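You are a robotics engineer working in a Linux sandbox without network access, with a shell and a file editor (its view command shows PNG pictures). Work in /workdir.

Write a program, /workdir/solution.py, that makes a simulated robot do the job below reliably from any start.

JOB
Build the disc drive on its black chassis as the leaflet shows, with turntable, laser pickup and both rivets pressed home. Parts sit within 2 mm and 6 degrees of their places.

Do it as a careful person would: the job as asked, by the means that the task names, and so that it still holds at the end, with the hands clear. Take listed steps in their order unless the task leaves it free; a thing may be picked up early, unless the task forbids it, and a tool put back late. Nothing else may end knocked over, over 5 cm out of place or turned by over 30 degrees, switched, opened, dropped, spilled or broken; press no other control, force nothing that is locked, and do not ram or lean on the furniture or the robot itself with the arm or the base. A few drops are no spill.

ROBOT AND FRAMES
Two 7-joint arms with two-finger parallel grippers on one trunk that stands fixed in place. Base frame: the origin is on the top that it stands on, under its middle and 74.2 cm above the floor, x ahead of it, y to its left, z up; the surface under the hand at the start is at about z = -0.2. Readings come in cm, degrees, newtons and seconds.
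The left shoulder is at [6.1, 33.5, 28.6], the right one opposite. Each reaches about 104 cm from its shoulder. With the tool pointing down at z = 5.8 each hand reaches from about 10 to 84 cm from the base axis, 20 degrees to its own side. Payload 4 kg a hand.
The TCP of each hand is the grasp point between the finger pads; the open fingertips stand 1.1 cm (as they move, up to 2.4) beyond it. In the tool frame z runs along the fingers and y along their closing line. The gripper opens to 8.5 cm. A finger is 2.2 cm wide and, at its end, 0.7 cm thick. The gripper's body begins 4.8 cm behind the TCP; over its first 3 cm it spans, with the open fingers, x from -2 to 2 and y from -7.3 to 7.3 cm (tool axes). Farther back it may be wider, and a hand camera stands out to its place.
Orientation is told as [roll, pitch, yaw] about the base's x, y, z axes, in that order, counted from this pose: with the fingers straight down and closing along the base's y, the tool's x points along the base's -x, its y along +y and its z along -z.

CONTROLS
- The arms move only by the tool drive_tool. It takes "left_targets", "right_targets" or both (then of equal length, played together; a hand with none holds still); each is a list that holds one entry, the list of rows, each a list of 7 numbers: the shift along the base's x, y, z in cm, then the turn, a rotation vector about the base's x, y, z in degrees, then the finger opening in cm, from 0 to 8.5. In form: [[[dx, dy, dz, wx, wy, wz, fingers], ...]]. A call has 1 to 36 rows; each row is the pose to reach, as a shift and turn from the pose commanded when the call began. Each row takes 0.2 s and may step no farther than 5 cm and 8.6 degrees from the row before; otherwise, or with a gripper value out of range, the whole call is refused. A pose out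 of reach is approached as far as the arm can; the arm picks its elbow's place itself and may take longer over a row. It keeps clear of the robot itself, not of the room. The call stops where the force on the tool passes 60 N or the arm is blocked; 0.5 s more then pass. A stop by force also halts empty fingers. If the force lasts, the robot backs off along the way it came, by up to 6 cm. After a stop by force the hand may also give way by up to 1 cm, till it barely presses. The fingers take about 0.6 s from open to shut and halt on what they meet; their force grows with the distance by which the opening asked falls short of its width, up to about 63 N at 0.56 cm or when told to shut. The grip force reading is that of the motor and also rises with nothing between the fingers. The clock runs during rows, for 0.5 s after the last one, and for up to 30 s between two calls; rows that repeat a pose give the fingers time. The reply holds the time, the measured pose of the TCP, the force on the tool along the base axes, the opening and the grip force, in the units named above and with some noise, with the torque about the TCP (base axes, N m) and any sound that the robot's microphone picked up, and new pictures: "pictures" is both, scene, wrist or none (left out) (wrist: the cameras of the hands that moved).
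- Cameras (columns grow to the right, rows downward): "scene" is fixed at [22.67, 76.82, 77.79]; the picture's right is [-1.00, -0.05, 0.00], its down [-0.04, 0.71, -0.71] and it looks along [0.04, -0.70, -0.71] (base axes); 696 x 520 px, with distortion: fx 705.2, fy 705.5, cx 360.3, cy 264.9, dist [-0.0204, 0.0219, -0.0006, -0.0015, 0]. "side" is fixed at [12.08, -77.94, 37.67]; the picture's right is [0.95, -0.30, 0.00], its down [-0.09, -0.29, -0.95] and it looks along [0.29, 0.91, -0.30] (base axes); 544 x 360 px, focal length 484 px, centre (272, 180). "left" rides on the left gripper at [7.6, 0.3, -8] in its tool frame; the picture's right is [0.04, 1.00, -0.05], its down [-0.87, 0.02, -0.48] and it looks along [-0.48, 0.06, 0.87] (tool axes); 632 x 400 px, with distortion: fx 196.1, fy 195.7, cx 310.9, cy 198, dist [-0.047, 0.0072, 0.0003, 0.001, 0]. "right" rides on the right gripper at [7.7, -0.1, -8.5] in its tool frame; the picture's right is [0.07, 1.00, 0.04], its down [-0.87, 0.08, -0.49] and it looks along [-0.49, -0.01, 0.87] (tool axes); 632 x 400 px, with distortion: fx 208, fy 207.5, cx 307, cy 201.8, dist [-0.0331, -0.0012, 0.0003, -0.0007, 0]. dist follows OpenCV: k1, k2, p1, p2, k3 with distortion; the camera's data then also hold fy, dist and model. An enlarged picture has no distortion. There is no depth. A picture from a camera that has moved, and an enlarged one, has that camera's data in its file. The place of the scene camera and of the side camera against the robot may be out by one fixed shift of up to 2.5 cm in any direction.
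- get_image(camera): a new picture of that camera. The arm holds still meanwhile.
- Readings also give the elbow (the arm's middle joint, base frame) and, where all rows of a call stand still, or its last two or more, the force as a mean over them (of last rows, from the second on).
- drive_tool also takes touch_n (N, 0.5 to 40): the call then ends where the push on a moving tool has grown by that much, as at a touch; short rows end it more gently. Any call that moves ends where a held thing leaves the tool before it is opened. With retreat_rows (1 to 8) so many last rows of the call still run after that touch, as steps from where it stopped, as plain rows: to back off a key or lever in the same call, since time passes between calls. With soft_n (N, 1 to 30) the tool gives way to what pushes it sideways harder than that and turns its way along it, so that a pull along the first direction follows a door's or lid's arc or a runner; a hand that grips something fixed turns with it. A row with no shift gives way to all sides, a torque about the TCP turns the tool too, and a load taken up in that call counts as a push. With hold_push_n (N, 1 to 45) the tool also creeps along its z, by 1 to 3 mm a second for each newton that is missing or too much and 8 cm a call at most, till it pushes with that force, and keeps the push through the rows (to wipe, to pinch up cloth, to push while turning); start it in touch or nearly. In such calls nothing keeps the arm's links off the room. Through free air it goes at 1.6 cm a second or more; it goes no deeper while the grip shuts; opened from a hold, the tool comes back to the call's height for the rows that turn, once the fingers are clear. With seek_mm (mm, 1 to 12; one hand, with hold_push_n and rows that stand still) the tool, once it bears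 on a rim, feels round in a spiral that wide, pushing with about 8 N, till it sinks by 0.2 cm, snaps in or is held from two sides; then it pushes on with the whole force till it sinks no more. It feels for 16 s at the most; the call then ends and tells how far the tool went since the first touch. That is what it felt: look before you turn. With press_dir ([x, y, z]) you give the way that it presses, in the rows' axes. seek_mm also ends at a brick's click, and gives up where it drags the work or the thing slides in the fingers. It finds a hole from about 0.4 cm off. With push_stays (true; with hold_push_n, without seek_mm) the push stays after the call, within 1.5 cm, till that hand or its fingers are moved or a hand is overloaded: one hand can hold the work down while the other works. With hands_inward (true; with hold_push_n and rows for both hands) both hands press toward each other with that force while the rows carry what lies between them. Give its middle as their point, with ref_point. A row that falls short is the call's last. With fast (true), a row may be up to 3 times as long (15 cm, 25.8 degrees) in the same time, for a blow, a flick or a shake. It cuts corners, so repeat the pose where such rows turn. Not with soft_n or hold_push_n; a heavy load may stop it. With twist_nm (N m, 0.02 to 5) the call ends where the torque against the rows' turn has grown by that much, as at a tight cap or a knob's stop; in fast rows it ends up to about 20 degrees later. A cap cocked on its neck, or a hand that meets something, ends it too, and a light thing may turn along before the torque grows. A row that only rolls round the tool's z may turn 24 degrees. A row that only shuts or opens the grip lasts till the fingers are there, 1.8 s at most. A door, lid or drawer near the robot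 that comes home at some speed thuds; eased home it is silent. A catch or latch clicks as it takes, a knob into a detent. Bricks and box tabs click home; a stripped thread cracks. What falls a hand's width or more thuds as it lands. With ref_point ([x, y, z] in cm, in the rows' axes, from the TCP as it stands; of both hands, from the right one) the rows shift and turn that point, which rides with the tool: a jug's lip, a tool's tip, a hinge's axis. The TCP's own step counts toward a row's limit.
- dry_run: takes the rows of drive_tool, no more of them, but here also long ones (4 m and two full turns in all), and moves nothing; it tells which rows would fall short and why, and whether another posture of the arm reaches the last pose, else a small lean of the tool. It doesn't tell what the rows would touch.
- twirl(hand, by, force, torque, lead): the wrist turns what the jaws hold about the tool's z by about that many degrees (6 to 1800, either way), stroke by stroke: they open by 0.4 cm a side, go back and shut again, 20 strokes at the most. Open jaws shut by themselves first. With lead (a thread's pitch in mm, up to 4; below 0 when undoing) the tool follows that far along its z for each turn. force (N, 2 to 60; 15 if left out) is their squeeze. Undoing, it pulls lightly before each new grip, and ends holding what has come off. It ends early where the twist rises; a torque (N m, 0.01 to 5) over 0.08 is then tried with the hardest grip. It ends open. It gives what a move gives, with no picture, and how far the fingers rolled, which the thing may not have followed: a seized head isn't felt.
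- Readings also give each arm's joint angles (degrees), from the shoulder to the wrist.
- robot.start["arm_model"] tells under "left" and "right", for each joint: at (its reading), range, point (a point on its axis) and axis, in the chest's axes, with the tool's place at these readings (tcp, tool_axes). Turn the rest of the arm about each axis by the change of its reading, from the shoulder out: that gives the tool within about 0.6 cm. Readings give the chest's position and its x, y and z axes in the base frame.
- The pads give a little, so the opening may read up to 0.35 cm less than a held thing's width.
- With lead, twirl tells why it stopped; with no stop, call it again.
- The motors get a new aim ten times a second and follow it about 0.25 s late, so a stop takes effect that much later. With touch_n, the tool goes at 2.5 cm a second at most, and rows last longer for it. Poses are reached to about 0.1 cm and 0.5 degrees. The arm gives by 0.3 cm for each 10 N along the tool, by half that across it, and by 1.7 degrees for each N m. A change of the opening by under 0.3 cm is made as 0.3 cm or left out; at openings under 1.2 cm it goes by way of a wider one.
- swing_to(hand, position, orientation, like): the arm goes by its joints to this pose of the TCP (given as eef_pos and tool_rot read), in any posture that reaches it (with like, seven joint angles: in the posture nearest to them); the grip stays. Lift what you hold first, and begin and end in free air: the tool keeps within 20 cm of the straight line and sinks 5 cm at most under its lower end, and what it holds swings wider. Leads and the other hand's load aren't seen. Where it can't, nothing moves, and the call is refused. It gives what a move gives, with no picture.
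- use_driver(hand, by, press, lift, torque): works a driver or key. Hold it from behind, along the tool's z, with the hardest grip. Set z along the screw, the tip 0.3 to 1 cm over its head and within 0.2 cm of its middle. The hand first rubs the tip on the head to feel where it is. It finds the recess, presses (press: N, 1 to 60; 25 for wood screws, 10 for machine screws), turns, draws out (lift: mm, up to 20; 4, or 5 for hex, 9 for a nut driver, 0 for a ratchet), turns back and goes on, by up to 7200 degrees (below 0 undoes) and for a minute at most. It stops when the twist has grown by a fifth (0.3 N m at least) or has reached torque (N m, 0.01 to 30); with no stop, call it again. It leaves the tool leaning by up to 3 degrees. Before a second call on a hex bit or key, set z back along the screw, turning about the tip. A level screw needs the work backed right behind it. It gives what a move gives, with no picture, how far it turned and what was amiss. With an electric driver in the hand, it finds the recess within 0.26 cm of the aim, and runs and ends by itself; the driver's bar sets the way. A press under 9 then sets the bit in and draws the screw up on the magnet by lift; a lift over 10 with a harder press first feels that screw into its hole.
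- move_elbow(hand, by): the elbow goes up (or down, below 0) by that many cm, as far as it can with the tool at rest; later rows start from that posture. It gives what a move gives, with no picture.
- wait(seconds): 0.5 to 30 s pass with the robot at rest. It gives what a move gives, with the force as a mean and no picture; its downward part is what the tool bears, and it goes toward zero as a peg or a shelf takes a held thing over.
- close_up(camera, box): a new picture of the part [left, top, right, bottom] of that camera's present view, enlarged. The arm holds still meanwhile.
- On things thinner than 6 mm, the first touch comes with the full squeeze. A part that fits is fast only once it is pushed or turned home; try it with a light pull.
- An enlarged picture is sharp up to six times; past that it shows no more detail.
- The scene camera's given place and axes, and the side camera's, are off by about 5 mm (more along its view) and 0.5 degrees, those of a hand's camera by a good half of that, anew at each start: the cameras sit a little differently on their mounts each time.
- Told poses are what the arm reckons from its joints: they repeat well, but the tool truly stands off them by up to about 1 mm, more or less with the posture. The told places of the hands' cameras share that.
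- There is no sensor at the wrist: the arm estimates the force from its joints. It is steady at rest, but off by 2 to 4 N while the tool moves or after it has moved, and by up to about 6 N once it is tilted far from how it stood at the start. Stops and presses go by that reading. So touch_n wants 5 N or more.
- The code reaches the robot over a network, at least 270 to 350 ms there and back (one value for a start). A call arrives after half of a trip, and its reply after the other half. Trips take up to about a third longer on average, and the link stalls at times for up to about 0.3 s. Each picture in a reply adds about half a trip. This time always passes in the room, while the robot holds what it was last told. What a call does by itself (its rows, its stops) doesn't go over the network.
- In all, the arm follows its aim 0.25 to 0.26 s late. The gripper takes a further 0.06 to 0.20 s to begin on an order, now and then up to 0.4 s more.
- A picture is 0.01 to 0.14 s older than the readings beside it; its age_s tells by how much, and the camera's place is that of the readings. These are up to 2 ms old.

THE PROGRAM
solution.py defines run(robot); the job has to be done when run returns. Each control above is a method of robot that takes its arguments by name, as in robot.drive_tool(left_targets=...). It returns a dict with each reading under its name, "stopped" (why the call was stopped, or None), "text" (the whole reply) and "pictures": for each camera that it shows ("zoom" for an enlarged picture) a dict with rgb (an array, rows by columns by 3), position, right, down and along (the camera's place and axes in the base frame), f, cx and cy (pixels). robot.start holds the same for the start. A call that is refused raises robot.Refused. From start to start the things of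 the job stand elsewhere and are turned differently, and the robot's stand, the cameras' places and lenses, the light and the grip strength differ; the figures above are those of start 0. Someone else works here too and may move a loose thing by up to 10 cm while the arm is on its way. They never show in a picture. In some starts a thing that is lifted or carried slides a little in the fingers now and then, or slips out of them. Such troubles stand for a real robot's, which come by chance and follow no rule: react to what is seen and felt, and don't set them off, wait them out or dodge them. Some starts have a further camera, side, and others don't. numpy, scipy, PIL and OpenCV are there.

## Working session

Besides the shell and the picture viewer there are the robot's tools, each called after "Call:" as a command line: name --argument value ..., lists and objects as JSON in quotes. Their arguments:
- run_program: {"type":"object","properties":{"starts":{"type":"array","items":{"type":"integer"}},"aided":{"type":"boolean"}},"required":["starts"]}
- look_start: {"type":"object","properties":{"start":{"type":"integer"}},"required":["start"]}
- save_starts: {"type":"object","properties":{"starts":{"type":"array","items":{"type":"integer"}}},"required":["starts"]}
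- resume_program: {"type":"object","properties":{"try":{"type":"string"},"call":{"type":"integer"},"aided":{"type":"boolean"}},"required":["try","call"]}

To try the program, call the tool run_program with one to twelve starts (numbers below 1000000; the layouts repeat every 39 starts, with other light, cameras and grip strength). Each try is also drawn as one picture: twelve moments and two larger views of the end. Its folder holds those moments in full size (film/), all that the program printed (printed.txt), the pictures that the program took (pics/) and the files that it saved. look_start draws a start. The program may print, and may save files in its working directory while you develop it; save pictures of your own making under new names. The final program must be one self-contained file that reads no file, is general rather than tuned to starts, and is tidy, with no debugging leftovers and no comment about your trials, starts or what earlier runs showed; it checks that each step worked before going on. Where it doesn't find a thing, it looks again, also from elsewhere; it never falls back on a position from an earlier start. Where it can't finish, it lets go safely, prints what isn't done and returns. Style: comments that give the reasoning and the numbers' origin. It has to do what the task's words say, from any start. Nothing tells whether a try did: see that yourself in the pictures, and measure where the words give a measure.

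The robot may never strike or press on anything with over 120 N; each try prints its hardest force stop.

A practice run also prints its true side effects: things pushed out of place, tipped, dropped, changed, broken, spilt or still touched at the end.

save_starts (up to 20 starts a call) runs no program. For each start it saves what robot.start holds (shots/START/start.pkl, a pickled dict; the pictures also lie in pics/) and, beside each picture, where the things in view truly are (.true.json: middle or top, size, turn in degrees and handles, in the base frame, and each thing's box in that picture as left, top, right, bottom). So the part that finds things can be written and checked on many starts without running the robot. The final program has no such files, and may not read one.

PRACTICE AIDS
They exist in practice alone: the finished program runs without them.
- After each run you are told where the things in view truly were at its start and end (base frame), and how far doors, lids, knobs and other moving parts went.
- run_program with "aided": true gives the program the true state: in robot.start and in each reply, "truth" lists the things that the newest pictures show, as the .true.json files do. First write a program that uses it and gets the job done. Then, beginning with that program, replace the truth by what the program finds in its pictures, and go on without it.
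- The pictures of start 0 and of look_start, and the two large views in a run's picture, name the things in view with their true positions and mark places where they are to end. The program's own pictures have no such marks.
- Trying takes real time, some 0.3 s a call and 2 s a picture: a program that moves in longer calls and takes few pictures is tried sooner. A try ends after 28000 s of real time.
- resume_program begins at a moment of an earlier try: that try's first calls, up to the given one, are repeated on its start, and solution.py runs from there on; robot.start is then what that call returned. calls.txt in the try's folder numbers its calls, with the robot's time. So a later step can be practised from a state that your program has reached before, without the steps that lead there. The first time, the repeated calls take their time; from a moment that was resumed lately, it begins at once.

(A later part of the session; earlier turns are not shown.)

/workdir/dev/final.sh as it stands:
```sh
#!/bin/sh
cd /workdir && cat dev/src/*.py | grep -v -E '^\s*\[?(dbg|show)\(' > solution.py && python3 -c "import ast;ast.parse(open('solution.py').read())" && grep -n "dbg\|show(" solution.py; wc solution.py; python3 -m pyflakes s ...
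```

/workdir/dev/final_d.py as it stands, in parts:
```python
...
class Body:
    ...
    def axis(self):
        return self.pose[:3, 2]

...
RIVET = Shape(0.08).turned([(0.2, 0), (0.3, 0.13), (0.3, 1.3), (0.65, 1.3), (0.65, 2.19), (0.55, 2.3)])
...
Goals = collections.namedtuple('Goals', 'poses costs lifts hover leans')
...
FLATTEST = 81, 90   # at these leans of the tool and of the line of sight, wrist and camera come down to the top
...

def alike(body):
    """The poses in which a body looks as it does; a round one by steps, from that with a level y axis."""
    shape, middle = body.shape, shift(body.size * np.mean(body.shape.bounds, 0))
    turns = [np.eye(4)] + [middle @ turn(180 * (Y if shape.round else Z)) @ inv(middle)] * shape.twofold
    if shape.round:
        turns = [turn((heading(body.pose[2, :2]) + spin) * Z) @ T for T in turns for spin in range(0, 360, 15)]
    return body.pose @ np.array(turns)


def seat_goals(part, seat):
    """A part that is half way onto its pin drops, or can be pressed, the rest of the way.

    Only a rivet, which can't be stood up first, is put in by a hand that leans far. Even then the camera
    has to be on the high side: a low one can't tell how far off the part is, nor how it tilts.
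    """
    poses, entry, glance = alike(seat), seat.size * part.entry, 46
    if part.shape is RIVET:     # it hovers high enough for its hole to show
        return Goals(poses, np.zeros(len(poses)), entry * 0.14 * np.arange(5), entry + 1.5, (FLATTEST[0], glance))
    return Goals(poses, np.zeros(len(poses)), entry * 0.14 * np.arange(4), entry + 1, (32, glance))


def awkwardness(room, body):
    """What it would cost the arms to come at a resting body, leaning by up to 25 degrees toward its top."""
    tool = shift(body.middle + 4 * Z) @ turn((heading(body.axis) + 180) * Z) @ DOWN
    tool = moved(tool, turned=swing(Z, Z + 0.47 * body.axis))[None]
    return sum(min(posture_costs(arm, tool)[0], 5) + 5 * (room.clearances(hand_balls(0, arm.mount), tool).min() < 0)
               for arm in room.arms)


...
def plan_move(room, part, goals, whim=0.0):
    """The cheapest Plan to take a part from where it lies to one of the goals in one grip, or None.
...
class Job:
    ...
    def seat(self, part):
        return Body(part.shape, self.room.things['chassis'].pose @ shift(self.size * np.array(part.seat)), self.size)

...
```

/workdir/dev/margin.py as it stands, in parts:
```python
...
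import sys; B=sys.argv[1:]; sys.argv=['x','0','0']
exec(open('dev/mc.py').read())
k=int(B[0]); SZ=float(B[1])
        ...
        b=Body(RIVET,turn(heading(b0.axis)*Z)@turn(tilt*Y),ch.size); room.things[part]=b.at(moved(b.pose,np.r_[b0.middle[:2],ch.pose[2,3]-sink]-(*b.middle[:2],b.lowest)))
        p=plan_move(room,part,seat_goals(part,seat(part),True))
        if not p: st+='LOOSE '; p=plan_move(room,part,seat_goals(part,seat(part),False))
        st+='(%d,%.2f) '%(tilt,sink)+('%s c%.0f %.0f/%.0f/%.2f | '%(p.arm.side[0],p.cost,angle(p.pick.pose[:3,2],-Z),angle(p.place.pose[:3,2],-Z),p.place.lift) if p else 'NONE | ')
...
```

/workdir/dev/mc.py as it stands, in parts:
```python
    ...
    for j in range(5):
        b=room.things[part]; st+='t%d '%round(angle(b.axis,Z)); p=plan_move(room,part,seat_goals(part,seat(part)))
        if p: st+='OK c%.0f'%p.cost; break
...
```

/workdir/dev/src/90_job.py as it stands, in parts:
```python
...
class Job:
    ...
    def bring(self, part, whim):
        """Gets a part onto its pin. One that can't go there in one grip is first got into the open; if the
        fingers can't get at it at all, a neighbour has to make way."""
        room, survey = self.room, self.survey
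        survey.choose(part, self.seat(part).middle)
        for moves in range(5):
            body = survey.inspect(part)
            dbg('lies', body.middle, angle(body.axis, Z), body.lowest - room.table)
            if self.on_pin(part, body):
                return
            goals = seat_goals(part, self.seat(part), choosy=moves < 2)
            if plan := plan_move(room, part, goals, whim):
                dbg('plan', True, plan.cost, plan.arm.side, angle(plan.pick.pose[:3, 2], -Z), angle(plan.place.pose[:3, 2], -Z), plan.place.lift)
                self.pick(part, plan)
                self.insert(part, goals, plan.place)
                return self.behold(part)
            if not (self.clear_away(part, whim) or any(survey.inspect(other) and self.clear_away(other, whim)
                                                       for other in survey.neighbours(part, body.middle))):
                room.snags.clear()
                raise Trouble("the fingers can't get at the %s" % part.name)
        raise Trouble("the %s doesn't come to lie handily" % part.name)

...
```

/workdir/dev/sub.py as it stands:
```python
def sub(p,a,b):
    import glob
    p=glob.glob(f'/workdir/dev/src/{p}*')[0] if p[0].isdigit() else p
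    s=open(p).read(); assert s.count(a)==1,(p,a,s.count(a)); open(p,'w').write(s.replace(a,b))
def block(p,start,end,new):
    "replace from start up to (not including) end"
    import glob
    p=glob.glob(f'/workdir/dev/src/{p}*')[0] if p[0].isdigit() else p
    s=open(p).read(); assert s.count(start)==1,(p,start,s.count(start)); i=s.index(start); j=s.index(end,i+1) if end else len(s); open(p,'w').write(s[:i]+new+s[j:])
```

```bash
cd /workdir && python3 - <<'E'
exec(open('dev/sub.py').read())
sub('80','''def alike(body):
    """The poses in which a body looks as it does; a round one by steps, from that with a level y axis."""''','''def alike(body, step=15):
    """The poses in which a body looks as it does; a round one by steps, from that with a level y axis."""''')
sub('80','for spin in range(0, 360, 15)]\n    return body.pose','for spin in range(0, 360, step)]\n    return body.pose')
block('80','def seat_goals(','def awkwardness','''def seat_goals(part, seat, step):
    """A part that is half way onto its pin drops, or can be pressed, the rest of the way.

    Only a rivet, which can't be stood up first, is put in by a hand that leans far. The camera stays
    on the high side: a low one tells badly how far off the part is and how it tilts.
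    """
    poses, entry, glance = alike(seat, step), seat.size * part.entry, 46
    if part.shape is RIVET:     # it hovers high enough for its hole to show
        return Goals(poses, np.zeros(len(poses)), entry * 0.14 * np.arange(5), entry + 1.5, (FLATTEST[0], glance))
    return Goals(poses, np.zeros(len(poses)), entry * 0.14 * np.arange(4), entry + 1, (32, glance))


''')
sub('90','''            goals = seat_goals(part, self.seat(part), choosy=moves < 2)
''','''            # A leaning hand may reach a seat only within 5 degrees, so in the end all sides are tried.
            goals = seat_goals(part, self.seat(part), step=15 if moves < 2 else 3)
''')
sub('dev/margin.py','seat(part),True)','seat(part),15)')
sub('dev/margin.py',"st+='LOOSE '; p=plan_move(room,part,seat_goals(part,seat(part),False))","t0=time.time(); p=plan_move(room,part,seat_goals(part,seat(part),3)); st+='FINE %.0fs '%(time.time()-t0)")
sub('dev/mc.py','seat_goals(part,seat(part))','seat_goals(part,seat(part),15 if j<2 else 3)')
E
export OMP_NUM_THREADS=1; timeout 500 python3 dev/margin.py 12 0.915 3 15 37; sh dev/final.sh; cp solution.py dev/final_e.py; diff dev/final_d.py dev/final_e.py
```

```text
L3 s0.92 front rivet: FINE 13s (90,0.00) r c24 12/78/0.17 | 
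L15 s0.92 front rivet: FINE 15s (90,0.00) l c25 12/78/0.33 | 
L37 s0.92 front rivet: FINE 10s (90,0.00) l c25 12/78/0.50 | 
  2096  13912 109665 solution.py
python3.13: No module named pyflakes
231,234c231,234
<     def levelled(self):
<         """The body turned about its middle till its axis points straight up or down."""
<         upright = turn(swing(self.axis, np.copysign(1, self.axis[2]) * Z))
<         return self.at(shift(self.middle) @ upright @ shift(-self.middle) @ self.pose)
---
>     def levelled(self, plumb=True):
>         """The body turned about its middle till its axis is plumb, or else till it is level."""
>         aim = np.copysign(1, self.axis[2]) * Z if plumb else self.axis * (1, 1, 0)
>         return self.at(shift(self.middle) @ turn(swing(self.axis, aim)) @ shift(-self.middle) @ self.pose)
1436c1436,1437
<         flat = angle(body.axis, body.levelled().axis) < (13 / body.radius if propped else 15) and abs(body.lowest - level) < 0.6
---
>         square = body.levelled(plumb=abs(body.axis[2]) > 0.7)       # on an end, or on its side
>         flat = angle(body.axis, square.axis) < (13 / body.radius if propped else 15) and abs(body.lowest - level) < 0.6
1438c1439
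<             body = body.levelled()
---
>             body = square
1487c1488
< def alike(body):
---
> def alike(body, step=15):
1492c1493
<         turns = [turn((heading(body.pose[2, :2]) + spin) * Z) @ T for T in turns for spin in range(0, 360, 15)]
---
>         turns = [turn((heading(body.pose[2, :2]) + spin) * Z) @ T for T in turns for spin in range(0, 360, step)]
1496c1497
< def seat_goals(part, seat):
---
> def seat_goals(part, seat, step):
1499,1500c1500,1501
<     Only a rivet, which can't be stood up first, is put in by a hand that leans far. Even then the camera
<     has to be on the high side: a low one can't tell how far off the part is, nor how it tilts.
---
>     Only a rivet, which can't be stood up first, is put in by a hand that leans far. The camera stays
>     on the high side: a low one tells badly how far off the part is and how it tilts.
1502c1503
<     poses, entry, glance = alike(seat), seat.size * part.entry, 46
---
>     poses, entry, glance = alike(seat, step), seat.size * part.entry, 46
2001c2002
<         for _ in range(5):
---
>         for moves in range(5):
2005c2006,2007
<             goals = seat_goals(part, self.seat(part))
---
>             # A leaning hand may reach a seat only within 5 degrees, so in the end all sides are tried.
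>             goals = seat_goals(part, self.seat(part), step=15 if moves < 2 else 3)
```

Call:
run_program --starts '[374,354,339,347,405,349,401,356,361,375,346,357]'

```text
start 374: the program ran to its end; ended at 980 s after 529 calls; force stops 0; side effects: none; picture: runs/048_start374/film.png
truly, at the start (base frame, cm): rubber damper middle [39.1, 13.2, 0.4], turned 149.0 degrees; rubber damper middle [27.8, -0.9, 1.3], turned 113.0 degrees; rubber damper middle [15.1, -0.3, 0.4], turned -54.0 degrees; rubber damper middle [23.7, 14.6, 0.4], turned 102.0 degrees; motor frame middle [34.5, -40.0, 1.5], turned 160.0 degrees; large gear middle [45.7, 9.6, 1.4], turned -26.0 degrees; double gear middle [32.6, 2.1, 1.8], turned -89.0 degrees; belt pulley middle [38.8, 0.6, 1.7], turned 127.0 degrees; clamp bridge middle [17.1, -34.9, 1.1], turned 157.0 degrees; disc clamper middle [17.7, -14.9, 1.6], turned 96.0 degrees; laser pickup middle [16.4, -25.9, 1.3], turned 22.0 degrees; disc turntable middle [23.5, -45.0, 0.8], turned -169.0 degrees; push rivet middle [22.0, -1.3, 1.2], turned -62.0 degrees; push rivet middle [33.8, 11.7, 0.4], turned 88.0 degrees; disc drive leaflet middle [55.9, -19.5, 12.9], turned -96.0 degrees; drive chassis middle [30.0, -16.9, 3.5], turned -96.0 degrees
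truly, at the end (base frame, cm): rubber damper middle [28.4, -15.0, 2.4], turned 91.0 degrees; rubber damper middle [32.1, -15.3, 2.4], turned 77.0 degrees; rubber damper middle [31.3, -24.0, 2.4], turned -53.0 degrees; rubber damper middle [27.4, -23.6, 2.4], turned 92.0 degrees; motor frame middle [29.9, -19.5, 3.9], turned -96.0 degrees; large gear middle [27.4, -10.7, 2.7], turned 27.0 degrees; double gear middle [30.4, -9.8, 2.9], turned -89.0 degrees; belt pulley middle [32.8, -11.2, 3.6], turned 129.0 degrees; clamp bridge middle [30.1, -16.8, 6.3], turned -96.0 degrees; disc clamper middle [30.0, -16.8, 6.4], turned 92.0 degrees; laser pickup middle [29.7, -21.0, 4.6], turned -95.0 degrees; disc turntable middle [30.1, -16.8, 4.7], turned -88.0 degrees; push rivet middle [35.0, -17.4, 6.0], turned 47.0 degrees; push rivet middle [25.2, -16.4, 6.0], turned 168.0 degrees; small disc player middle [46.5, -71.0, 3.2], turned -98.0 degrees; green signal plug middle [31.7, -66.0, 0.3], turned 84.0 degrees
Trying again: the fingers didn't get down to the turntable.
Trying again: the front rivet doesn't show between the fingers.
The drive is built.

start 354: the program ran to its end; ended at 1010 s after 524 calls; force stops 0; side effects: none; picture: runs/048_start354/film.png
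truly, at the start (base frame, cm): rubber damper middle [19.9, 21.2, 1.4], turned -44.0 degrees; rubber damper middle [16.6, 32.4, 1.4], turned -163.0 degrees; rubber damper middle [23.7, 34.7, 0.5], turned 123.0 degrees; rubber damper middle [13.4, 35.2, 0.5], turned 54.0 degrees; motor frame middle [34.5, -14.7, 1.6], turned 87.0 degrees; large gear middle [38.2, 29.2, 1.6], turned 146.0 degrees; double gear middle [40.3, 19.9, 1.9], turned 71.0 degrees; belt pulley middle [16.0, 3.5, 1.8], turned 128.0 degrees; clamp bridge middle [18.0, -13.5, 1.2], turned -178.0 degrees; disc clamper middle [31.4, 18.9, 1.7], turned -13.0 degrees; laser pickup middle [12.2, 11.6, 0.9], turned -54.0 degrees; disc turntable middle [27.3, -19.5, 1.3], turned -129.0 degrees; push rivet middle [19.1, 16.5, 1.3], turned -101.0 degrees; push rivet middle [11.3, -18.0, 0.4], turned -124.0 degrees; disc drive leaflet middle [55.5, 2.7, 13.7], turned -92.0 degrees; drive chassis middle [29.4, 3.6, 3.7], turned -92.0 degrees
truly, at the end (base frame, cm): rubber damper middle [31.5, 5.4, 2.6], turned -78.0 degrees; rubber damper middle [27.5, 5.5, 2.6], turned -121.0 degrees; rubber damper middle [31.1, -3.9, 2.6], turned 146.0 degrees; rubber damper middle [27.1, -3.7, 2.6], turned 75.0 degrees; motor frame middle [29.4, 0.8, 4.2], turned -92.0 degrees; large gear middle [26.2, 9.9, 2.8], turned 139.0 degrees; double gear middle [29.4, 11.0, 3.1], turned 76.0 degrees; belt pulley middle [32.0, 9.8, 3.8], turned 129.0 degrees; clamp bridge middle [29.5, 3.6, 6.6], turned -92.0 degrees; disc clamper middle [29.5, 3.6, 6.8], turned -51.0 degrees; laser pickup middle [29.3, -0.8, 4.9], turned -92.0 degrees; disc turntable middle [29.5, 3.6, 4.9], turned -151.0 degrees; push rivet middle [34.6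, 3.4, 6.3], turned -111.0 degrees; push rivet middle [24.2, 3.8, 6.3], turned -122.0 degrees; home theatre amplifier middle [48.4, -80.6, 4.7], turned -92.0 degrees; yellow signal plug middle [33.7, -65.8, 0.3], turned 46.0 degrees
Trying again: the front orange damper isn't where it was.
The drive is built.

start 339: the program ran to its end; ended at 859 s after 459 calls; force stops 0; side effects: none; picture: runs/048_start339/film.png
truly, at the start (base frame, cm): rubber damper middle [29.0, 24.0, 1.1], turned 134.0 degrees; rubber damper middle [33.9, 23.9, 1.1], turned 69.0 degrees; rubber damper middle [18.7, 26.4, 0.3], turned -5.0 degrees; rubber damper middle [22.0, -7.3, 1.1], turned -99.0 degrees; motor frame middle [42.8, -18.7, 1.3], turned -140.0 degrees; large gear middle [46.2, 29.7, 0.5], turned -168.0 degrees; double gear middle [46.5, 7.2, 1.6], turned -1.0 degrees; belt pulley middle [42.3, 20.6, 1.5], turned -98.0 degrees; clamp bridge middle [28.2, -20.4, 1.0], turned -176.0 degrees; disc clamper middle [22.7, 11.0, 1.4], turned 162.0 degrees; laser pickup middle [41.6, -31.7, 0.3], turned -143.0 degrees; disc turntable middle [34.0, -25.6, 1.1], turned 74.0 degrees; push rivet middle [26.9, -13.3, 1.1], turned -1.0 degrees; push rivet middle [17.2, 3.7, 0.2], turned 117.0 degrees; disc drive leaflet middle [61.6, -1.1, 12.0], turned -83.0 degrees; drive chassis middle [35.4, -1.3, 3.3], turned -84.0 degrees
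truly, at the end (base frame, cm): rubber damper middle [33.4, 0.2, 2.2], turned 110.0 degrees; rubber damper middle [37.1, 0.6, 2.2], turned 129.0 degrees; rubber damper middle [34.3, -8.4, 2.2], turned -9.0 degrees; rubber damper middle [38.0, -8.0, 2.2], turned -100.0 degrees; motor frame middle [35.7, -4.0, 3.7], turned -83.0 degrees; large gear middle [31.6, 4.1, 2.5], turned -149.0 degrees; double gear middle [34.3, 5.6, 2.7], turned 12.0 degrees; belt pulley middle [36.9, 4.7, 3.4], turned -99.0 degrees; clamp bridge middle [35.4, -1.3, 6.1], turned 96.0 degrees; disc clamper middle [35.4, -1.3, 6.2], turned 147.0 degrees; laser pickup middle [35.9, -5.4, 4.4], turned -83.0 degrees; disc turntable middle [35.4, -1.3, 4.5], turned 67.0 degrees; push rivet middle [40.3, -0.8, 5.8], turned -156.0 degrees; push rivet middle [30.5, -1.9, 5.8], turned 107.0 degrees; yellow signal lead middle [36.4, -67.2, -0.2]; white signal lead middle [36.4, -57.5, -0.2]
Trying again: the rear blue damper isn't where it was.
Trying again: the left hand stopped on its way: stopped in row 4 (left hand): the held thing left the tool; the commanded pose is now the measured one.
The drive is built.

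start 347: the program ran to its end; ended at 812 s after 443 calls; force stops 0; side effects: none; picture: runs/048_start347/film.png
truly, at the start (base frame, cm): rubber damper middle [30.1, 22.5, 1.3], turned 35.0 degrees; rubber damper middle [28.2, 14.0, 1.3], turned 45.0 degrees; rubber damper middle [33.0, 14.8, 1.3], turned -76.0 degrees; rubber damper middle [18.8, 23.5, 0.5], turned 90.0 degrees; motor frame middle [39.8, -21.9, 1.5], turned 164.0 degrees; large gear middle [50.7, 24.6, 0.7], turned -138.0 degrees; double gear middle [41.5, 17.7, 1.8], turned -116.0 degrees; belt pulley middle [35.4, 18.1, 1.7], turned 150.0 degrees; clamp bridge middle [24.7, -22.4, 1.2], turned 165.0 degrees; disc clamper middle [18.5, -6.0, 1.2], turned -55.0 degrees; laser pickup middle [46.2, -28.8, 1.3], turned 22.0 degrees; disc turntable middle [30.5, -29.3, 1.3], turned 74.0 degrees; push rivet middle [21.7, -12.7, 1.3], turned -149.0 degrees; push rivet middle [15.6, 9.1, 0.4], turned -155.0 degrees; disc drive leaflet middle [60.6, -2.2, 12.4], turned -94.0 degrees; drive chassis middle [34.9, -5.0, 3.6], turned -92.0 degrees
truly, at the end (base frame, cm): rubber damper middle [33.0, -3.2, 2.5], turned -19.0 degrees; rubber damper middle [36.8, -3.4, 2.5], turned 101.0 degrees; rubber damper middle [36.5, -12.2, 2.5], turned -68.0 degrees; rubber damper middle [32.7, -12.1, 2.5], turned 58.0 degrees; motor frame middle [34.8, -7.8, 4.0], turned -92.0 degrees; large gear middle [31.8, 1.1, 2.7], turned -137.0 degrees; double gear middle [34.8, 2.1, 3.0], turned -135.0 degrees; belt pulley middle [37.3, 0.8, 3.7], turned 143.0 degrees; clamp bridge middle [34.8, -5.0, 6.4], turned 88.0 degrees; disc clamper middle [34.9, -5.0, 6.6], turned -126.0 degrees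; laser pickup middle [34.7, -9.3, 4.7], turned -92.0 degrees; disc turntable middle [34.9, -5.1, 4.8], turned 55.0 degrees; push rivet middle [39.9, -5.2, 6.1], turned -104.0 degrees; push rivet middle [29.8, -4.9, 6.1], turned 40.0 degrees; white signal plug middle [37.4, -68.9, 0.3], turned 31.0 degrees; yellow signal plug middle [36.1, -73.0, 0.3], turned 91.0 degrees
The drive is built.

start 405: the program ran to its end; ended at 835 s after 471 calls; force stops 0; side effects: none; picture: runs/048_start405/film.png
truly, at the start (base frame, cm): rubber damper middle [22.1, -3.6, 1.5], turned -102.0 degrees; rubber damper middle [31.9, 25.6, 1.5], turned 148.0 degrees; rubber damper middle [21.4, 14.1, 1.5], turned 26.0 degrees; rubber damper middle [30.3, 14.6, 1.5], turned 106.0 degrees; motor frame middle [45.9, -20.6, 1.7], turned -109.0 degrees; large gear middle [42.4, 26.9, 1.7], turned -97.0 degrees; double gear middle [45.6, 17.0, 2.0], turned -170.0 degrees; belt pulley middle [34.6, 20.9, 1.9], turned 4.0 degrees; clamp bridge middle [26.6, -21.4, 1.3], turned -175.0 degrees; disc clamper middle [25.4, -31.6, 1.8], turned 99.0 degrees; laser pickup middle [51.8, -23.3, 1.5], turned 153.0 degrees; disc turntable middle [34.8, -26.9, 1.4], turned -120.0 degrees; push rivet middle [46.0, 30.7, 1.4], turned 67.0 degrees; push rivet middle [18.4, 15.4, 1.4], turned -67.0 degrees; disc drive leaflet middle [61.6, 1.6, 12.4], turned -85.0 degrees; drive chassis middle [35.8, -0.5, 3.9], turned -84.0 degrees
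truly, at the end (base frame, cm): rubber damper middle [37.7, 1.7, 2.7], turned -131.0 degrees; rubber damper middle [33.5, 1.2, 2.7], turned -142.0 degrees; rubber damper middle [34.4, -8.6, 2.7], turned 23.0 degrees; rubber damper middle [38.7, -8.2, 2.7], turned 106.0 degrees; motor frame middle [36.0, -3.5, 4.5], turned -84.0 degrees; large gear middle [31.5, 5.8, 3.0], turned -100.0 degrees; double gear middle [34.7, 7.4, 3.3], turned -170.0 degrees; belt pulley middle [37.5, 6.4, 4.1], turned 9.0 degrees; clamp bridge middle [35.7, -0.5, 7.1], turned 96.0 degrees; disc clamper middle [35.7, -0.6, 7.3], turned 104.0 degrees; laser pickup middle [36.2, -5.2, 5.2], turned -84.0 degrees; disc turntable middle [35.8, -0.5, 5.3], turned -125.0 degrees; push rivet middle [30.2, -1.0, 6.8], turned -166.0 degrees; push rivet middle [41.3, 0.1, 6.8], turned 161.0 degrees; white signal lead middle [38.2, -64.1, 0.3]; yellow signal plug middle [43.4, -71.4, 0.3], turned 78.0 degrees
Trying again: the double gear isn't where it was.
The drive is built.

start 349: the program ran to its end; ended at 1247 s after 654 calls; force stops 0; side effects: none; picture: runs/048_start349/film.png
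truly, at the start (base frame, cm): rubber damper middle [32.1, 5.0, 1.3], turned 31.0 degrees; rubber damper middle [26.1, 8.8, 1.3], turned -136.0 degrees; rubber damper middle [24.5, -19.7, 1.3], turned 91.0 degrees; rubber damper middle [22.2, 16.1, 1.3], turned -60.0 degrees; motor frame middle [42.9, -32.5, 1.5], turned -57.0 degrees; large gear middle [50.4, 17.3, 1.6], turned -14.0 degrees; double gear middle [38.3, 8.2, 1.9], turned -37.0 degrees; belt pulley middle [47.2, 3.9, 1.8], turned 62.0 degrees; clamp bridge middle [25.4, -31.8, 1.2], turned 8.0 degrees; disc clamper middle [27.2, 3.6, 1.7], turned 62.0 degrees; laser pickup middle [36.3, -40.2, 1.3], turned -102.0 degrees; disc turntable middle [21.1, -14.0, 1.3], turned 4.0 degrees; push rivet middle [35.8, 13.1, 1.3], turned -24.0 degrees; push rivet middle [20.8, 9.7, 1.3], turned 96.0 degrees; drive chassis middle [36.6, -12.2, 3.8], turned -88.0 degrees; teal job board middle [35.5, -12.2, 1.0], turned -88.0 degrees
truly, at the end (base frame, cm): rubber damper middle [38.7, -10.2, 2.6], turned 18.0 degrees; rubber damper middle [34.4, -10.4, 2.6], turned -171.0 degrees; rubber damper middle [39.1, -20.1, 2.6], turned 96.0 degrees; rubber damper middle [34.8, -20.3, 2.6], turned -64.0 degrees; motor frame middle [36.8, -15.2, 4.4], turned -88.0 degrees; large gear middle [32.7, -5.7, 2.9], turned -7.0 degrees; double gear middle [36.0, -4.3, 3.2], turned -31.0 degrees; belt pulley middle [38.8, -5.4, 4.0], turned 58.0 degrees; clamp bridge middle [36.7, -12.2, 7.0], turned 92.0 degrees; disc clamper middle [36.7, -12.2, 7.2], turned 118.0 degrees; laser pickup middle [36.8, -17.0, 5.1], turned -87.0 degrees; disc turntable middle [36.6, -12.2, 5.2], turned -3.0 degrees; push rivet middle [42.2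, -12.0, 6.7], turned 116.0 degrees; push rivet middle [31.0, -12.4, 6.7], turned -179.0 degrees; white signal plug middle [44.0, -66.7, 0.2], turned 86.0 degrees; white signal lead middle [32.7, -68.7, -0.2]
Trying again: the left hand stopped on its way: stopped in row 7 (left hand): the held thing left the tool; the commanded pose is now the measured one.
Trying again: the fingers didn't get down to the turntable.
Trying again: the turntable isn't where it was.
Trying again: the turntable isn't where it was.
Trying again: the turntable isn't where it was.
Trying again: the turntable isn't where it was.
Trying again: the turntable isn't where it was.
The drive is built.

start 401: the program ran to its end; ended at 915 s after 490 calls; force stops 0; side effects: none; picture: runs/048_start401/film.png
truly, at the start (base frame, cm): rubber damper middle [15.2, 28.5, 0.1], turned 92.0 degrees; rubber damper middle [21.3, 33.3, 0.9], turned -143.0 degrees; rubber damper middle [40.0, 37.5, 0.0], turned -174.0 degrees; rubber damper middle [17.0, 33.2, 0.9], turned -93.0 degrees; motor frame middle [41.3, -12.0, 1.1], turned 92.0 degrees; large gear middle [46.8, 33.4, 1.1], turned 54.0 degrees; double gear middle [41.3, 27.7, 1.4], turned 127.0 degrees; belt pulley middle [23.4, 0.6, 1.3], turned 69.0 degrees; clamp bridge middle [24.3, -12.9, 0.7], turned 177.0 degrees; disc clamper middle [30.8, 27.4, 1.2], turned 136.0 degrees; laser pickup middle [28.1, -23.3, 0.9], turned 31.0 degrees; disc turntable middle [33.5, -12.6, 0.8], turned -144.0 degrees; push rivet middle [32.1, 23.1, 0.8], turned 169.0 degrees; push rivet middle [21.3, 19.6, 0.8], turned 149.0 degrees; drive chassis middle [34.3, 6.3, 3.2], turned -87.0 degrees; disc drive leaflet middle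 [60.4, 7.7, 13.2], turned -87.0 degrees
truly, at the end (base frame, cm): rubber damper middle [32.3, 8.1, 2.1], turned -111.0 degrees; rubber damper middle [36.3, 8.3, 2.1], turned 68.0 degrees; rubber damper middle [36.8, -1.0, 2.1], turned -125.0 degrees; rubber damper middle [32.8, -1.2, 2.1], turned -126.0 degrees; motor frame middle [34.5, 3.6, 3.7], turned -87.0 degrees; large gear middle [30.6, 12.4, 2.3], turned 28.0 degrees; double gear middle [33.6, 13.8, 2.6], turned 103.0 degrees; belt pulley middle [36.4, 12.7, 3.3], turned 57.0 degrees; clamp bridge middle [34.4, 6.4, 6.2], turned 93.0 degrees; disc clamper middle [34.3, 6.4, 6.3], turned 113.0 degrees; laser pickup middle [34.5, 1.9, 4.4], turned -86.0 degrees; disc turntable middle [34.3, 6.4, 4.5], turned -130.0 degrees; push rivet middle [39.6, 6.6, 5.9], turned -98.0 degrees; push rivet middle [29.1, 6.1, 5.9], turned -131.0 degrees; yellow signal plug middle [44.4, -67.2, -0.2], turned 46.0 degrees; red signal plug middle [44.7, -70.9, -0.2], turned 93.0 degrees
The drive is built.

start 356: the program ran to its end; ended at 827 s after 447 calls; force stops 0; side effects: none; picture: runs/048_start356/film.png
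truly, at the start (base frame, cm): rubber damper middle [21.3, 16.1, 0.9], turned 12.0 degrees; rubber damper middle [29.1, 20.2, 0.9], turned -173.0 degrees; rubber damper middle [25.5, 15.2, 0.9], turned 67.0 degrees; rubber damper middle [32.2, 25.8, 0.0], turned -141.0 degrees; motor frame middle [35.0, -24.7, 1.1], turned -108.0 degrees; large gear middle [44.1, 21.4, 1.1], turned -73.0 degrees; double gear middle [41.0, 16.9, 1.4], turned 175.0 degrees; belt pulley middle [17.3, -5.9, 1.3], turned 85.0 degrees; clamp bridge middle [20.0, -20.5, 0.7], turned 176.0 degrees; disc clamper middle [41.2, 8.9, 1.2], turned -106.0 degrees; laser pickup middle [25.2, -27.6, 0.9], turned 178.0 degrees; disc turntable middle [28.8, -33.8, 0.0], turned 150.0 degrees; push rivet middle [29.9, 12.8, 0.8], turned 174.0 degrees; push rivet middle [13.0, -16.1, 0.4], turned 74.0 degrees; drive chassis middle [30.5, -3.1, 3.1], turned -94.0 degrees; disc drive leaflet middle [55.5, -9.3, 12.2], turned -93.0 degrees
truly, at the end (base frame, cm): rubber damper middle [32.5, -1.5, 2.0], turned 60.0 degrees; rubber damper middle [28.7, -1.3, 2.0], turned -87.0 degrees; rubber damper middle [28.0, -10.0, 2.0], turned -79.0 degrees; motor frame middle [30.3, -5.7, 3.5], turned -94.0 degrees; large gear middle [27.7, 3.0, 2.3], turned -73.0 degrees; double gear middle [30.7, 4.0, 2.5], turned 176.0 degrees; belt pulley middle [33.1, 2.6, 3.2], turned 92.0 degrees; clamp bridge middle [30.4, -3.1, 5.9], turned -94.0 degrees; disc clamper middle [30.4, -3.2, 6.0], turned -54.0 degrees; laser pickup middle [30.1, -7.3, 4.2], turned -94.0 degrees; disc turntable middle [30.5, -3.1, 4.3], turned -155.0 degrees; push rivet middle [35.4, -3.4, 5.6], turned 96.0 degrees; push rivet middle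 [25.5, -2.7, 5.6], turned 124.0 degrees; small disc player middle [48.5, -59.0, 2.7], turned -94.0 degrees; yellow signal plug middle [32.9, -67.1, -0.1], turned 134.0 degrees; yellow signal plug middle [34.9, -74.2, -0.1], turned 88.0 degrees
The drive is built.

start 361: the program ran to its end; ended at 861 s after 477 calls; force stops 0; side effects: none; picture: runs/048_start361/film.png
truly, at the start (base frame, cm): rubber damper middle [27.0, 5.0, 1.4], turned -138.0 degrees; rubber damper middle [29.7, -1.4, 1.4], turned -38.0 degrees; rubber damper middle [23.8, -16.2, 1.4], turned -129.0 degrees; rubber damper middle [32.2, 15.3, 0.5], turned -84.0 degrees; motor frame middle [45.5, -39.1, 1.6], turned 165.0 degrees; large gear middle [47.7, 16.7, 1.2], turned 153.0 degrees; double gear middle [34.2, 5.6, 1.9], turned 79.0 degrees; belt pulley middle [47.7, 8.2, 1.8], turned -100.0 degrees; clamp bridge middle [27.7, -35.5, 1.3], turned -26.0 degrees; disc clamper middle [24.0, -20.6, 1.7], turned 119.0 degrees; laser pickup middle [34.1, -35.1, 1.4], turned -3.0 degrees; disc turntable middle [20.9, -36.3, 0.5], turned 96.0 degrees; push rivet middle [20.8, 7.1, 1.4], turned -28.0 degrees; push rivet middle [20.6, -3.9, 0.9], turned -133.0 degrees; drive chassis middle [37.2, -14.7, 3.7], turned -87.0 degrees; disc drive leaflet middle [63.2, -13.4, 13.9], turned -87.0 degrees
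truly, at the end (base frame, cm): rubber damper middle [35.1, -13.0, 2.6], turned -153.0 degrees; rubber damper middle [39.0, -12.8, 2.6], turned -118.0 degrees; rubber damper middle [39.5, -21.9, 2.6], turned -135.0 degrees; rubber damper middle [35.6, -22.1, 2.6], turned -110.0 degrees; motor frame middle [37.3, -17.4, 4.2], turned -87.0 degrees; large gear middle [33.5, -8.7, 2.9], turned 157.0 degrees; double gear middle [36.5, -7.3, 3.1], turned 83.0 degrees; belt pulley middle [39.1, -8.4, 3.8], turned -102.0 degrees; clamp bridge middle [37.1, -14.6, 6.6], turned -87.0 degrees; disc clamper middle [37.1, -14.7, 6.8], turned 136.0 degrees; laser pickup middle [37.4, -19.0, 4.9], turned -88.0 degrees; disc turntable middle [37.1, -14.7, 5.0], turned 98.0 degrees; push rivet middle [32.0, -14.9, 6.3], turned 60.0 degrees; push rivet middle [42.3, -14.4, 6.3], turned 63.0 degrees; green signal plug middle [41.4, -65.3, 0.4], turned 80.0 degrees; white signal plug middle [46.2, -68.8, 0.4], turned 93.0 degrees
Trying again: the belt pulley isn't where it was.
Trying again: the right hand stopped on its way: stopped in row 8 (right hand): the held thing left the tool; the commanded pose is now the measured one.
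The drive is built.

start 375: the program ran to its end; ended at 963 s after 528 calls; force stops 0; side effects: none; picture: runs/048_start375/film.png
truly, at the start (base frame, cm): rubber damper middle [24.8, 19.2, 1.0], turned 88.0 degrees; rubber damper middle [29.5, 24.5, 0.3], turned -3.0 degrees; rubber damper middle [21.4, 14.2, 1.0], turned -150.0 degrees; rubber damper middle [18.0, 20.5, 0.2], turned 80.0 degrees; motor frame middle [39.8, -27.0, 1.2], turned -138.0 degrees; large gear middle [50.6, 23.0, 0.4], turned 157.0 degrees; double gear middle [32.4, 15.1, 1.5], turned 53.0 degrees; belt pulley middle [46.1, 0.7, 1.4], turned 159.0 degrees; clamp bridge middle [21.0, -19.0, 0.9], turned -2.0 degrees; disc clamper middle [15.5, -12.0, 0.5], turned -27.0 degrees; laser pickup middle [18.4, -2.0, 0.9], turned -46.0 degrees; disc turntable middle [26.6, -31.0, 0.7], turned -34.0 degrees; push rivet middle [32.7, 22.2, 1.0], turned -123.0 degrees; push rivet middle [28.2, 25.1, 0.6], turned 21.0 degrees; drive chassis middle [33.4, -4.0, 3.2], turned -95.0 degrees; disc drive leaflet middle [59.3, -6.0, 12.4], turned -95.0 degrees
truly, at the end (base frame, cm): rubber damper middle [35.4, -2.4, 2.1], turned 54.0 degrees; rubber damper middle [31.7, -2.1, 2.1], turned -56.0 degrees; rubber damper middle [34.7, -10.9, 2.1], turned -153.0 degrees; rubber damper middle [31.0, -10.6, 2.1], turned 75.0 degrees; motor frame middle [33.2, -6.5, 3.6], turned -94.0 degrees; large gear middle [30.8, 2.0, 2.4], turned 155.0 degrees; double gear middle [33.7, 2.9, 2.6], turned 47.0 degrees; belt pulley middle [36.0, 1.6, 3.3], turned 154.0 degrees; clamp bridge middle [33.4, -3.9, 5.9], turned 85.0 degrees; disc clamper middle [33.4, -3.9, 6.0], turned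 18.0 degrees; laser pickup middle [33.1, -8.0, 4.3], turned -95.0 degrees; disc turntable middle [33.4, -3.9, 4.3], turned -75.0 degrees; push rivet middle [28.6, -3.6, 5.6], turned -145.0 degrees; push rivet middle [38.2, -4.3, 5.6], turned 0.0 degrees; small disc player middle [51.1, -60.0, 3.0], turned -95.0 degrees; white signal plug middle [37.4, -69.0, 0.1], turned 78.0 degrees
Trying again: the front blue damper isn't where it was.
The drive is built.

start 346: the program ran to its end; ended at 933 s after 482 calls; force stops 0; side effects: none; picture: runs/048_start346/film.png
truly, at the start (base frame, cm): rubber damper middle [25.0, 5.1, -0.2], turned 82.0 degrees; rubber damper middle [17.1, -1.1, -0.2], turned -101.0 degrees; rubber damper middle [16.1, 4.0, -0.2], turned 130.0 degrees; rubber damper middle [38.0, 5.6, -0.2], turned -172.0 degrees; motor frame middle [45.0, -42.6, 0.8], turned -24.0 degrees; large gear middle [46.2, 3.7, 0.9], turned -74.0 degrees; double gear middle [47.6, -9.4, 1.1], turned -115.0 degrees; belt pulley middle [23.4, -12.7, 1.0], turned 97.0 degrees; clamp bridge middle [27.2, -46.6, 0.5], turned 166.0 degrees; disc clamper middle [35.8, -0.2, 0.9], turned -91.0 degrees; laser pickup middle [24.2, -34.8, 0.6], turned 175.0 degrees; disc turntable middle [35.5, -52.5, 0.6], turned -110.0 degrees; push rivet middle [31.4, -10.7, 0.6], turned 77.0 degrees; push rivet middle [29.5, -7.1, 0.6], turned 64.0 degrees; disc drive leaflet middle [62.0, -22.3, 12.0], turned -84.0 degrees; drive chassis middle [36.2, -24.9, 2.9], turned -84.0 degrees
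truly, at the end (base frame, cm): rubber damper middle [34.0, -23.4, 1.8], turned 59.0 degrees; rubber damper middle [38.0, -23.0, 1.8], turned -75.0 degrees; rubber damper middle [34.9, -32.3, 1.8], turned 48.0 degrees; rubber damper middle [38.8, -32.0, 1.8], turned -42.0 degrees; motor frame middle [36.5, -27.6, 3.4], turned -84.0 degrees; large gear middle [32.3, -19.1, 2.1], turned -67.0 degrees; double gear middle [35.2, -17.7, 2.3], turned -138.0 degrees; belt pulley middle [37.8, -18.6, 3.0], turned 98.0 degrees; clamp bridge middle [36.2, -24.9, 5.8], turned -84.0 degrees; disc clamper middle [36.2, -25.0, 5.9], turned -141.0 degrees; laser pickup middle [36.6, -29.2, 4.1], turned -84.0 degrees; disc turntable middle [36.2, -24.9, 4.1], turned -89.0 degrees; push rivet middle [41.3, -24.4, 5.5], turned 167.0 degrees; push rivet middle [31.1, -25.4, 5.5], turned 175.0 degrees; green signal plug middle [46.9, -66.9, -0.4], turned 96.0 degrees; green signal lead middle [34.3, -71.1, -0.7]
The drive is built.

start 357: the program ran to its end; ended at 917 s after 476 calls; force stops 0; side effects: none; picture: runs/048_start357/film.png
truly, at the start (base frame, cm): rubber damper middle [27.0, 1.2, 1.3], turned 44.0 degrees; rubber damper middle [23.5, 10.3, 1.3], turned -24.0 degrees; rubber damper middle [18.2, -0.1, 0.4], turned -3.0 degrees; rubber damper middle [48.1, 8.6, 1.3], turned -171.0 degrees; motor frame middle [43.8, -36.8, 1.5], turned 99.0 degrees; large gear middle [27.9, -44.1, 1.6], turned -61.0 degrees; double gear middle [46.5, -4.9, 1.8], turned -9.0 degrees; belt pulley middle [32.8, 4.8, 1.7], turned 113.0 degrees; clamp bridge middle [24.5, -35.6, 1.2], turned 36.0 degrees; disc clamper middle [17.8, -18.5, 0.7], turned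 -7.0 degrees; laser pickup middle [36.3, -40.1, 1.3], turned 95.0 degrees; disc turntable middle [28.2, 11.5, 1.3], turned -37.0 degrees; push rivet middle [22.8, -14.8, 1.3], turned -36.0 degrees; push rivet middle [25.2, -10.8, 1.3], turned 126.0 degrees; small disc player middle [56.1, -70.4, 3.2], turned -91.0 degrees; disc drive leaflet middle [60.9, -17.5, 12.2], turned -91.0 degrees
truly, at the end (base frame, cm): rubber damper middle [37.3, -13.8, 2.5], turned -42.0 degrees; rubber damper middle [33.3, -13.6, 2.5], turned -28.0 degrees; rubber damper middle [37.1, -22.9, 2.5], turned 29.0 degrees; rubber damper middle [33.1, -22.8, 2.5], turned -173.0 degrees; motor frame middle [35.2, -18.3, 4.1], turned -91.0 degrees; large gear middle [32.0, -9.2, 2.7], turned -84.0 degrees; double gear middle [35.1, -8.1, 3.0], turned -8.0 degrees; belt pulley middle [37.7, -9.4, 3.7], turned 130.0 degrees; clamp bridge middle [35.3, -15.5, 6.5], turned 88.0 degrees; disc clamper middle [35.2, -15.5, 6.7], turned 55.0 degrees; laser pickup middle [35.2, -19.9, 4.8], turned -91.0 degrees; disc turntable middle [35.3, -15.5, 4.8], turned 4.0 degrees; push rivet middle [40.4, -15.6, 6.2], turned 101.0 degrees; push rivet middle [30.1, -15.4, 6.2], turned 41.0 degrees; green signal plug middle [37.3, -69.2, 0.3], turned 53.0 degrees; green signal plug middle [37.3, -60.8, 0.3], turned 102.0 degrees
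Trying again: the rear rivet doesn't show between the fingers.
The drive is built.
```

```bash
cd /workdir; cat dev/ends.py; cat dev/rawpics.py; python3 dev/ends.py 048 film; ls runs/048_start356 runs/048_start356/film
```

```text
import sys,glob,cv2,numpy as np,re
b=sys.argv[1]; mode=sys.argv[2]
ims=[]
for d in sorted(glob.glob('runs/%s_*'%b)):
    if mode=='pic':
        fs=sorted(glob.glob(d+'/pics/*.png'),key=lambda f:int(re.search(r'(\d+)_',f.split('/')[-1]).group(1))); f=fs[-1]
        im=cv2.resize(cv2.imread(f),(480,304),interpolation=cv2.INTER_AREA)
    else:
        im=cv2.imread(d+'/film.png')[600:]; im=cv2.resize(im,(720,225),interpolation=cv2.INTER_AREA)
    cv2.putText(im,d.split('start')[1],(4,22),0,0.8,(0,255,255),2); ims.append(im)
c=3 if mode=='pic' else 2
while len(ims)%c: ims.append(ims[0]*0)
cv2.imwrite('view/ends_%s_%s.png'%(b,mode),np.vstack([np.hstack(ims[i:i+c]) for i in range(0,len(ims),c)]))
import sys,glob,cv2,numpy as np
d,cols,w,a,b=sys.argv[1],int(sys.argv[2]),int(sys.argv[3]),int(sys.argv[4]),int(sys.argv[5])
fs=sorted(glob.glob('runs/%s/pics/*.png'%d),key=lambda f:int(f.split('/')[-1].split('_')[0]))
ims=[]
for f in fs:
    n=int(f.split('/')[-1].split('_')[0])
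    if a<=n<=b:
        im=cv2.resize(cv2.imread(f),(w,w*400//632),interpolation=cv2.INTER_AREA); cv2.putText(im,str(n),(4,22),0,0.7,(0,255,255),2); ims.append(im)
print(len(fs),len(ims))
while len(ims)%cols: ims.append(ims[0]*0)
cv2.imwrite('view/m.png',np.vstack([np.hstack(ims[i:i+cols]) for i in range(0,len(ims),cols)]))
runs/048_start356:
calls.txt
film
film.png
pics
printed.txt
solution.py

runs/048_start356/film:
00_0s.png
01_39s.png
02_65s.png
03_114s.png
04_147s.png
05_203s.png
06_257s.png
07_360s.png
08_446s.png
09_611s.png
10_719s.png
11_827s.png
```

View /workdir/view/ends_048_film.png

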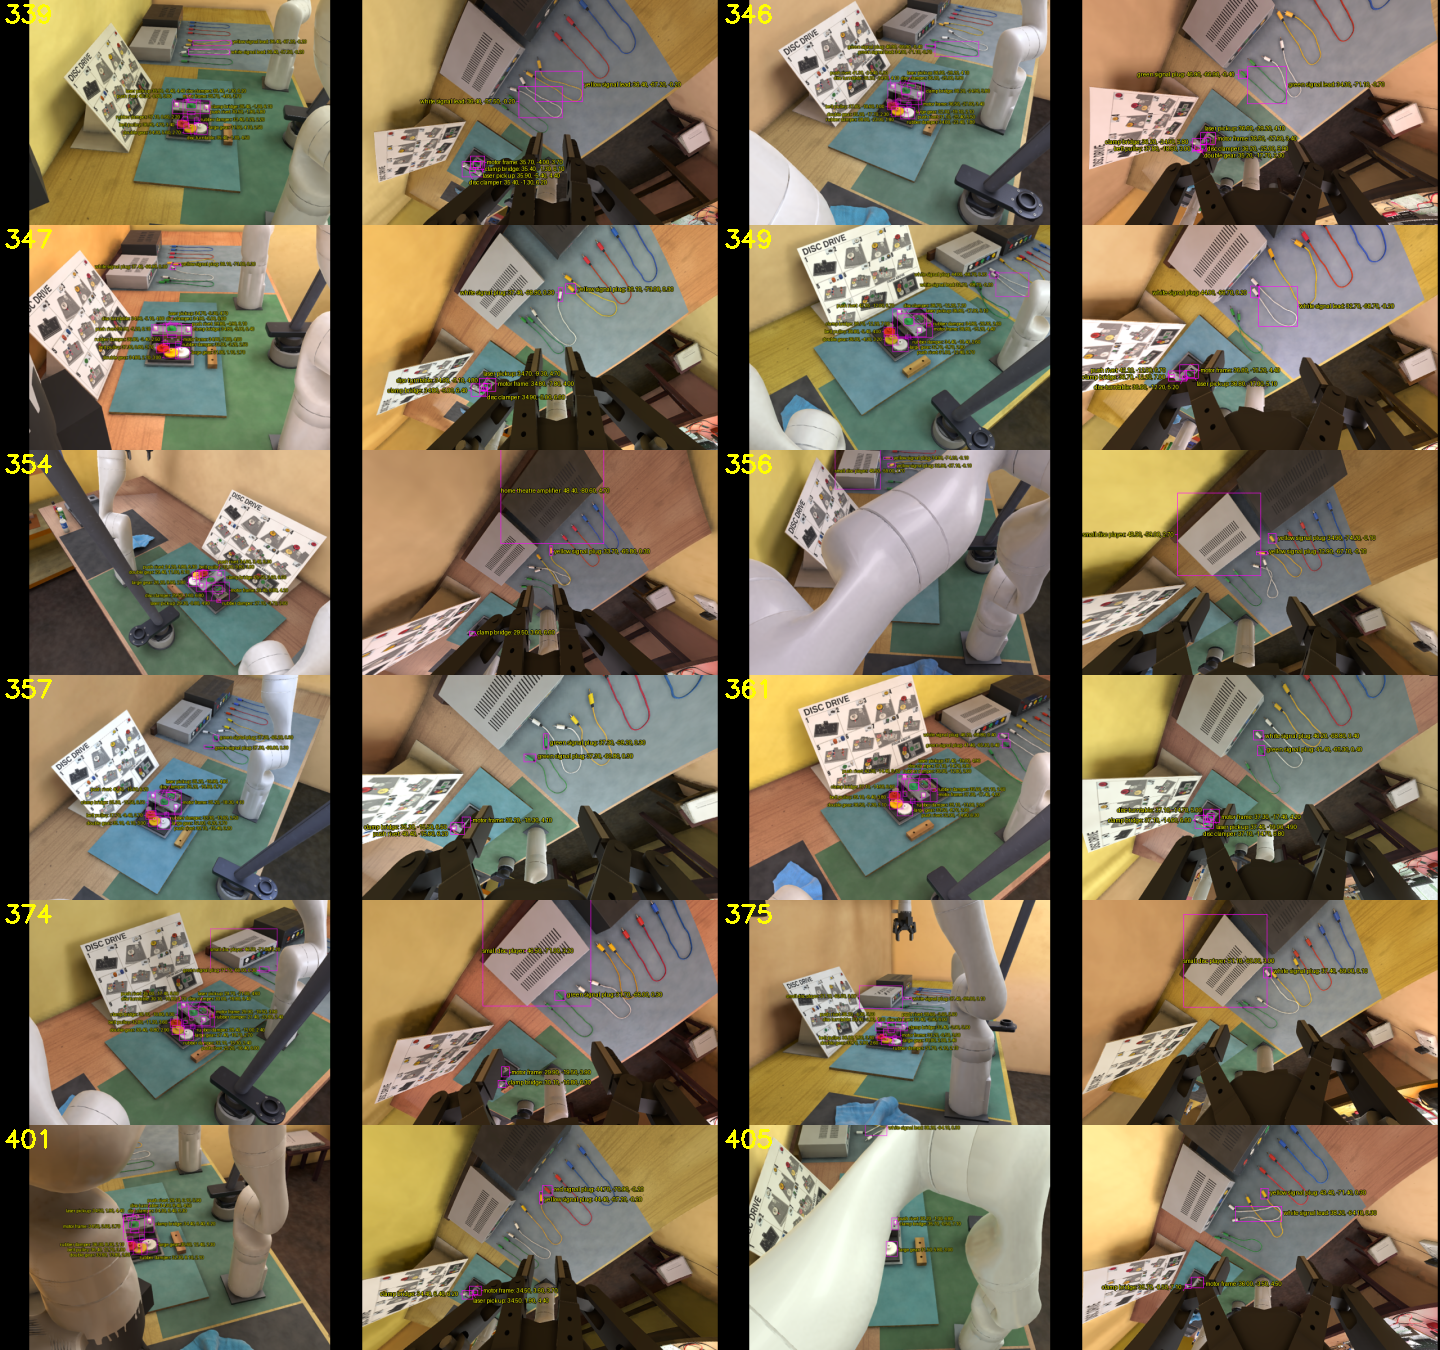

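```bash
cd /workdir && ls runs/048_start356/pics/*.png | sed 's/.*\///' | tr '\n' ' ' | cut -c1-2500; echo; python3 dev/rawpics.py 048_start356 4 400 170 260; cp view/m.png view/m356.png; grep -n "held thing left\|touch" runs/048_start349/calls.txt | head -3; head -5 runs/048_start349/calls.txt
```

```text
000_left.png 000_right.png 000_scene.png 000_side.png 005_zoom.png 010_zoom.png 014_zoom.png 020_zoom.png 022_zoom.png 026_zoom.png 028_zoom.png 037_zoom.png 039_zoom.png 044_zoom.png 049_zoom.png 052_zoom.png 056_zoom.png 059_zoom.png 062_zoom.png 065_zoom.png 067_zoom.png 070_zoom.png 072_zoom.png 075_zoom.png 079_zoom.png 082_zoom.png 086_zoom.png 090_zoom.png 091_zoom.png 098_zoom.png 100_zoom.png 102_zoom.png 106_zoom.png 109_zoom.png 113_zoom.png 114_zoom.png 120_zoom.png 122_zoom.png 124_zoom.png 128_zoom.png 131_zoom.png 134_zoom.png 135_zoom.png 141_zoom.png 143_zoom.png 145_zoom.png 151_zoom.png 156_zoom.png 159_zoom.png 160_zoom.png 169_zoom.png 173_zoom.png 175_zoom.png 177_zoom.png 181_zoom.png 186_zoom.png 192_zoom.png 193_zoom.png 196_zoom.png 201_zoom.png 203_zoom.png 206_zoom.png 209_zoom.png 212_zoom.png 216_zoom.png 217_zoom.png 220_zoom.png 225_zoom.png 227_zoom.png 229_zoom.png 232_zoom.png 235_zoom.png 239_zoom.png 240_zoom.png 243_zoom.png 248_zoom.png 250_zoom.png 252_zoom.png 262_zoom.png 265_zoom.png 268_zoom.png 269_zoom.png 279_zoom.png 281_zoom.png 283_zoom.png 286_zoom.png 289_zoom.png 293_zoom.png 294_zoom.png 300_zoom.png 303_zoom.png 312_zoom.png 314_zoom.png 316_zoom.png 320_zoom.png 323_zoom.png 328_zoom.png 329_zoom.png 334_zoom.png 338_zoom.png 344_zoom.png 346_zoom.png 349_zoom.png 352_zoom.png 355_zoom.png 359_zoom.png 360_zoom.png 365_zoom.png 367_zoom.png 370_zoom.png 374_zoom.png 377_zoom.png 384_zoom.png 385_zoom.png 386_zoom.png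 389_zoom.png 393_zoom.png 396_zoom.png 400_zoom.png 409_zoom.png 411_zoom.png 416_zoom.png 426_zoom.png 429_zoom.png 437_zoom.png 439_zoom.png 446_zoom.png 449_zoom.png 454_zoom.png 455_zoom.png 456_zoom.png 459_zoom.png 463_zoom.png 466_zoom.png 470_zoom.png 477_zoom.png 480_zoom.png 482_zoom.png 485_zoom.png 488_zoom.png 491_zoom.png 492_zoom.png 497_zoom.png 

143 27
1 1.1 s drive_tool
2 4.0 s drive_tool
3 5.7 s drive_tool
4 6.0 s close_up
5 7.2 s drive_tool
```

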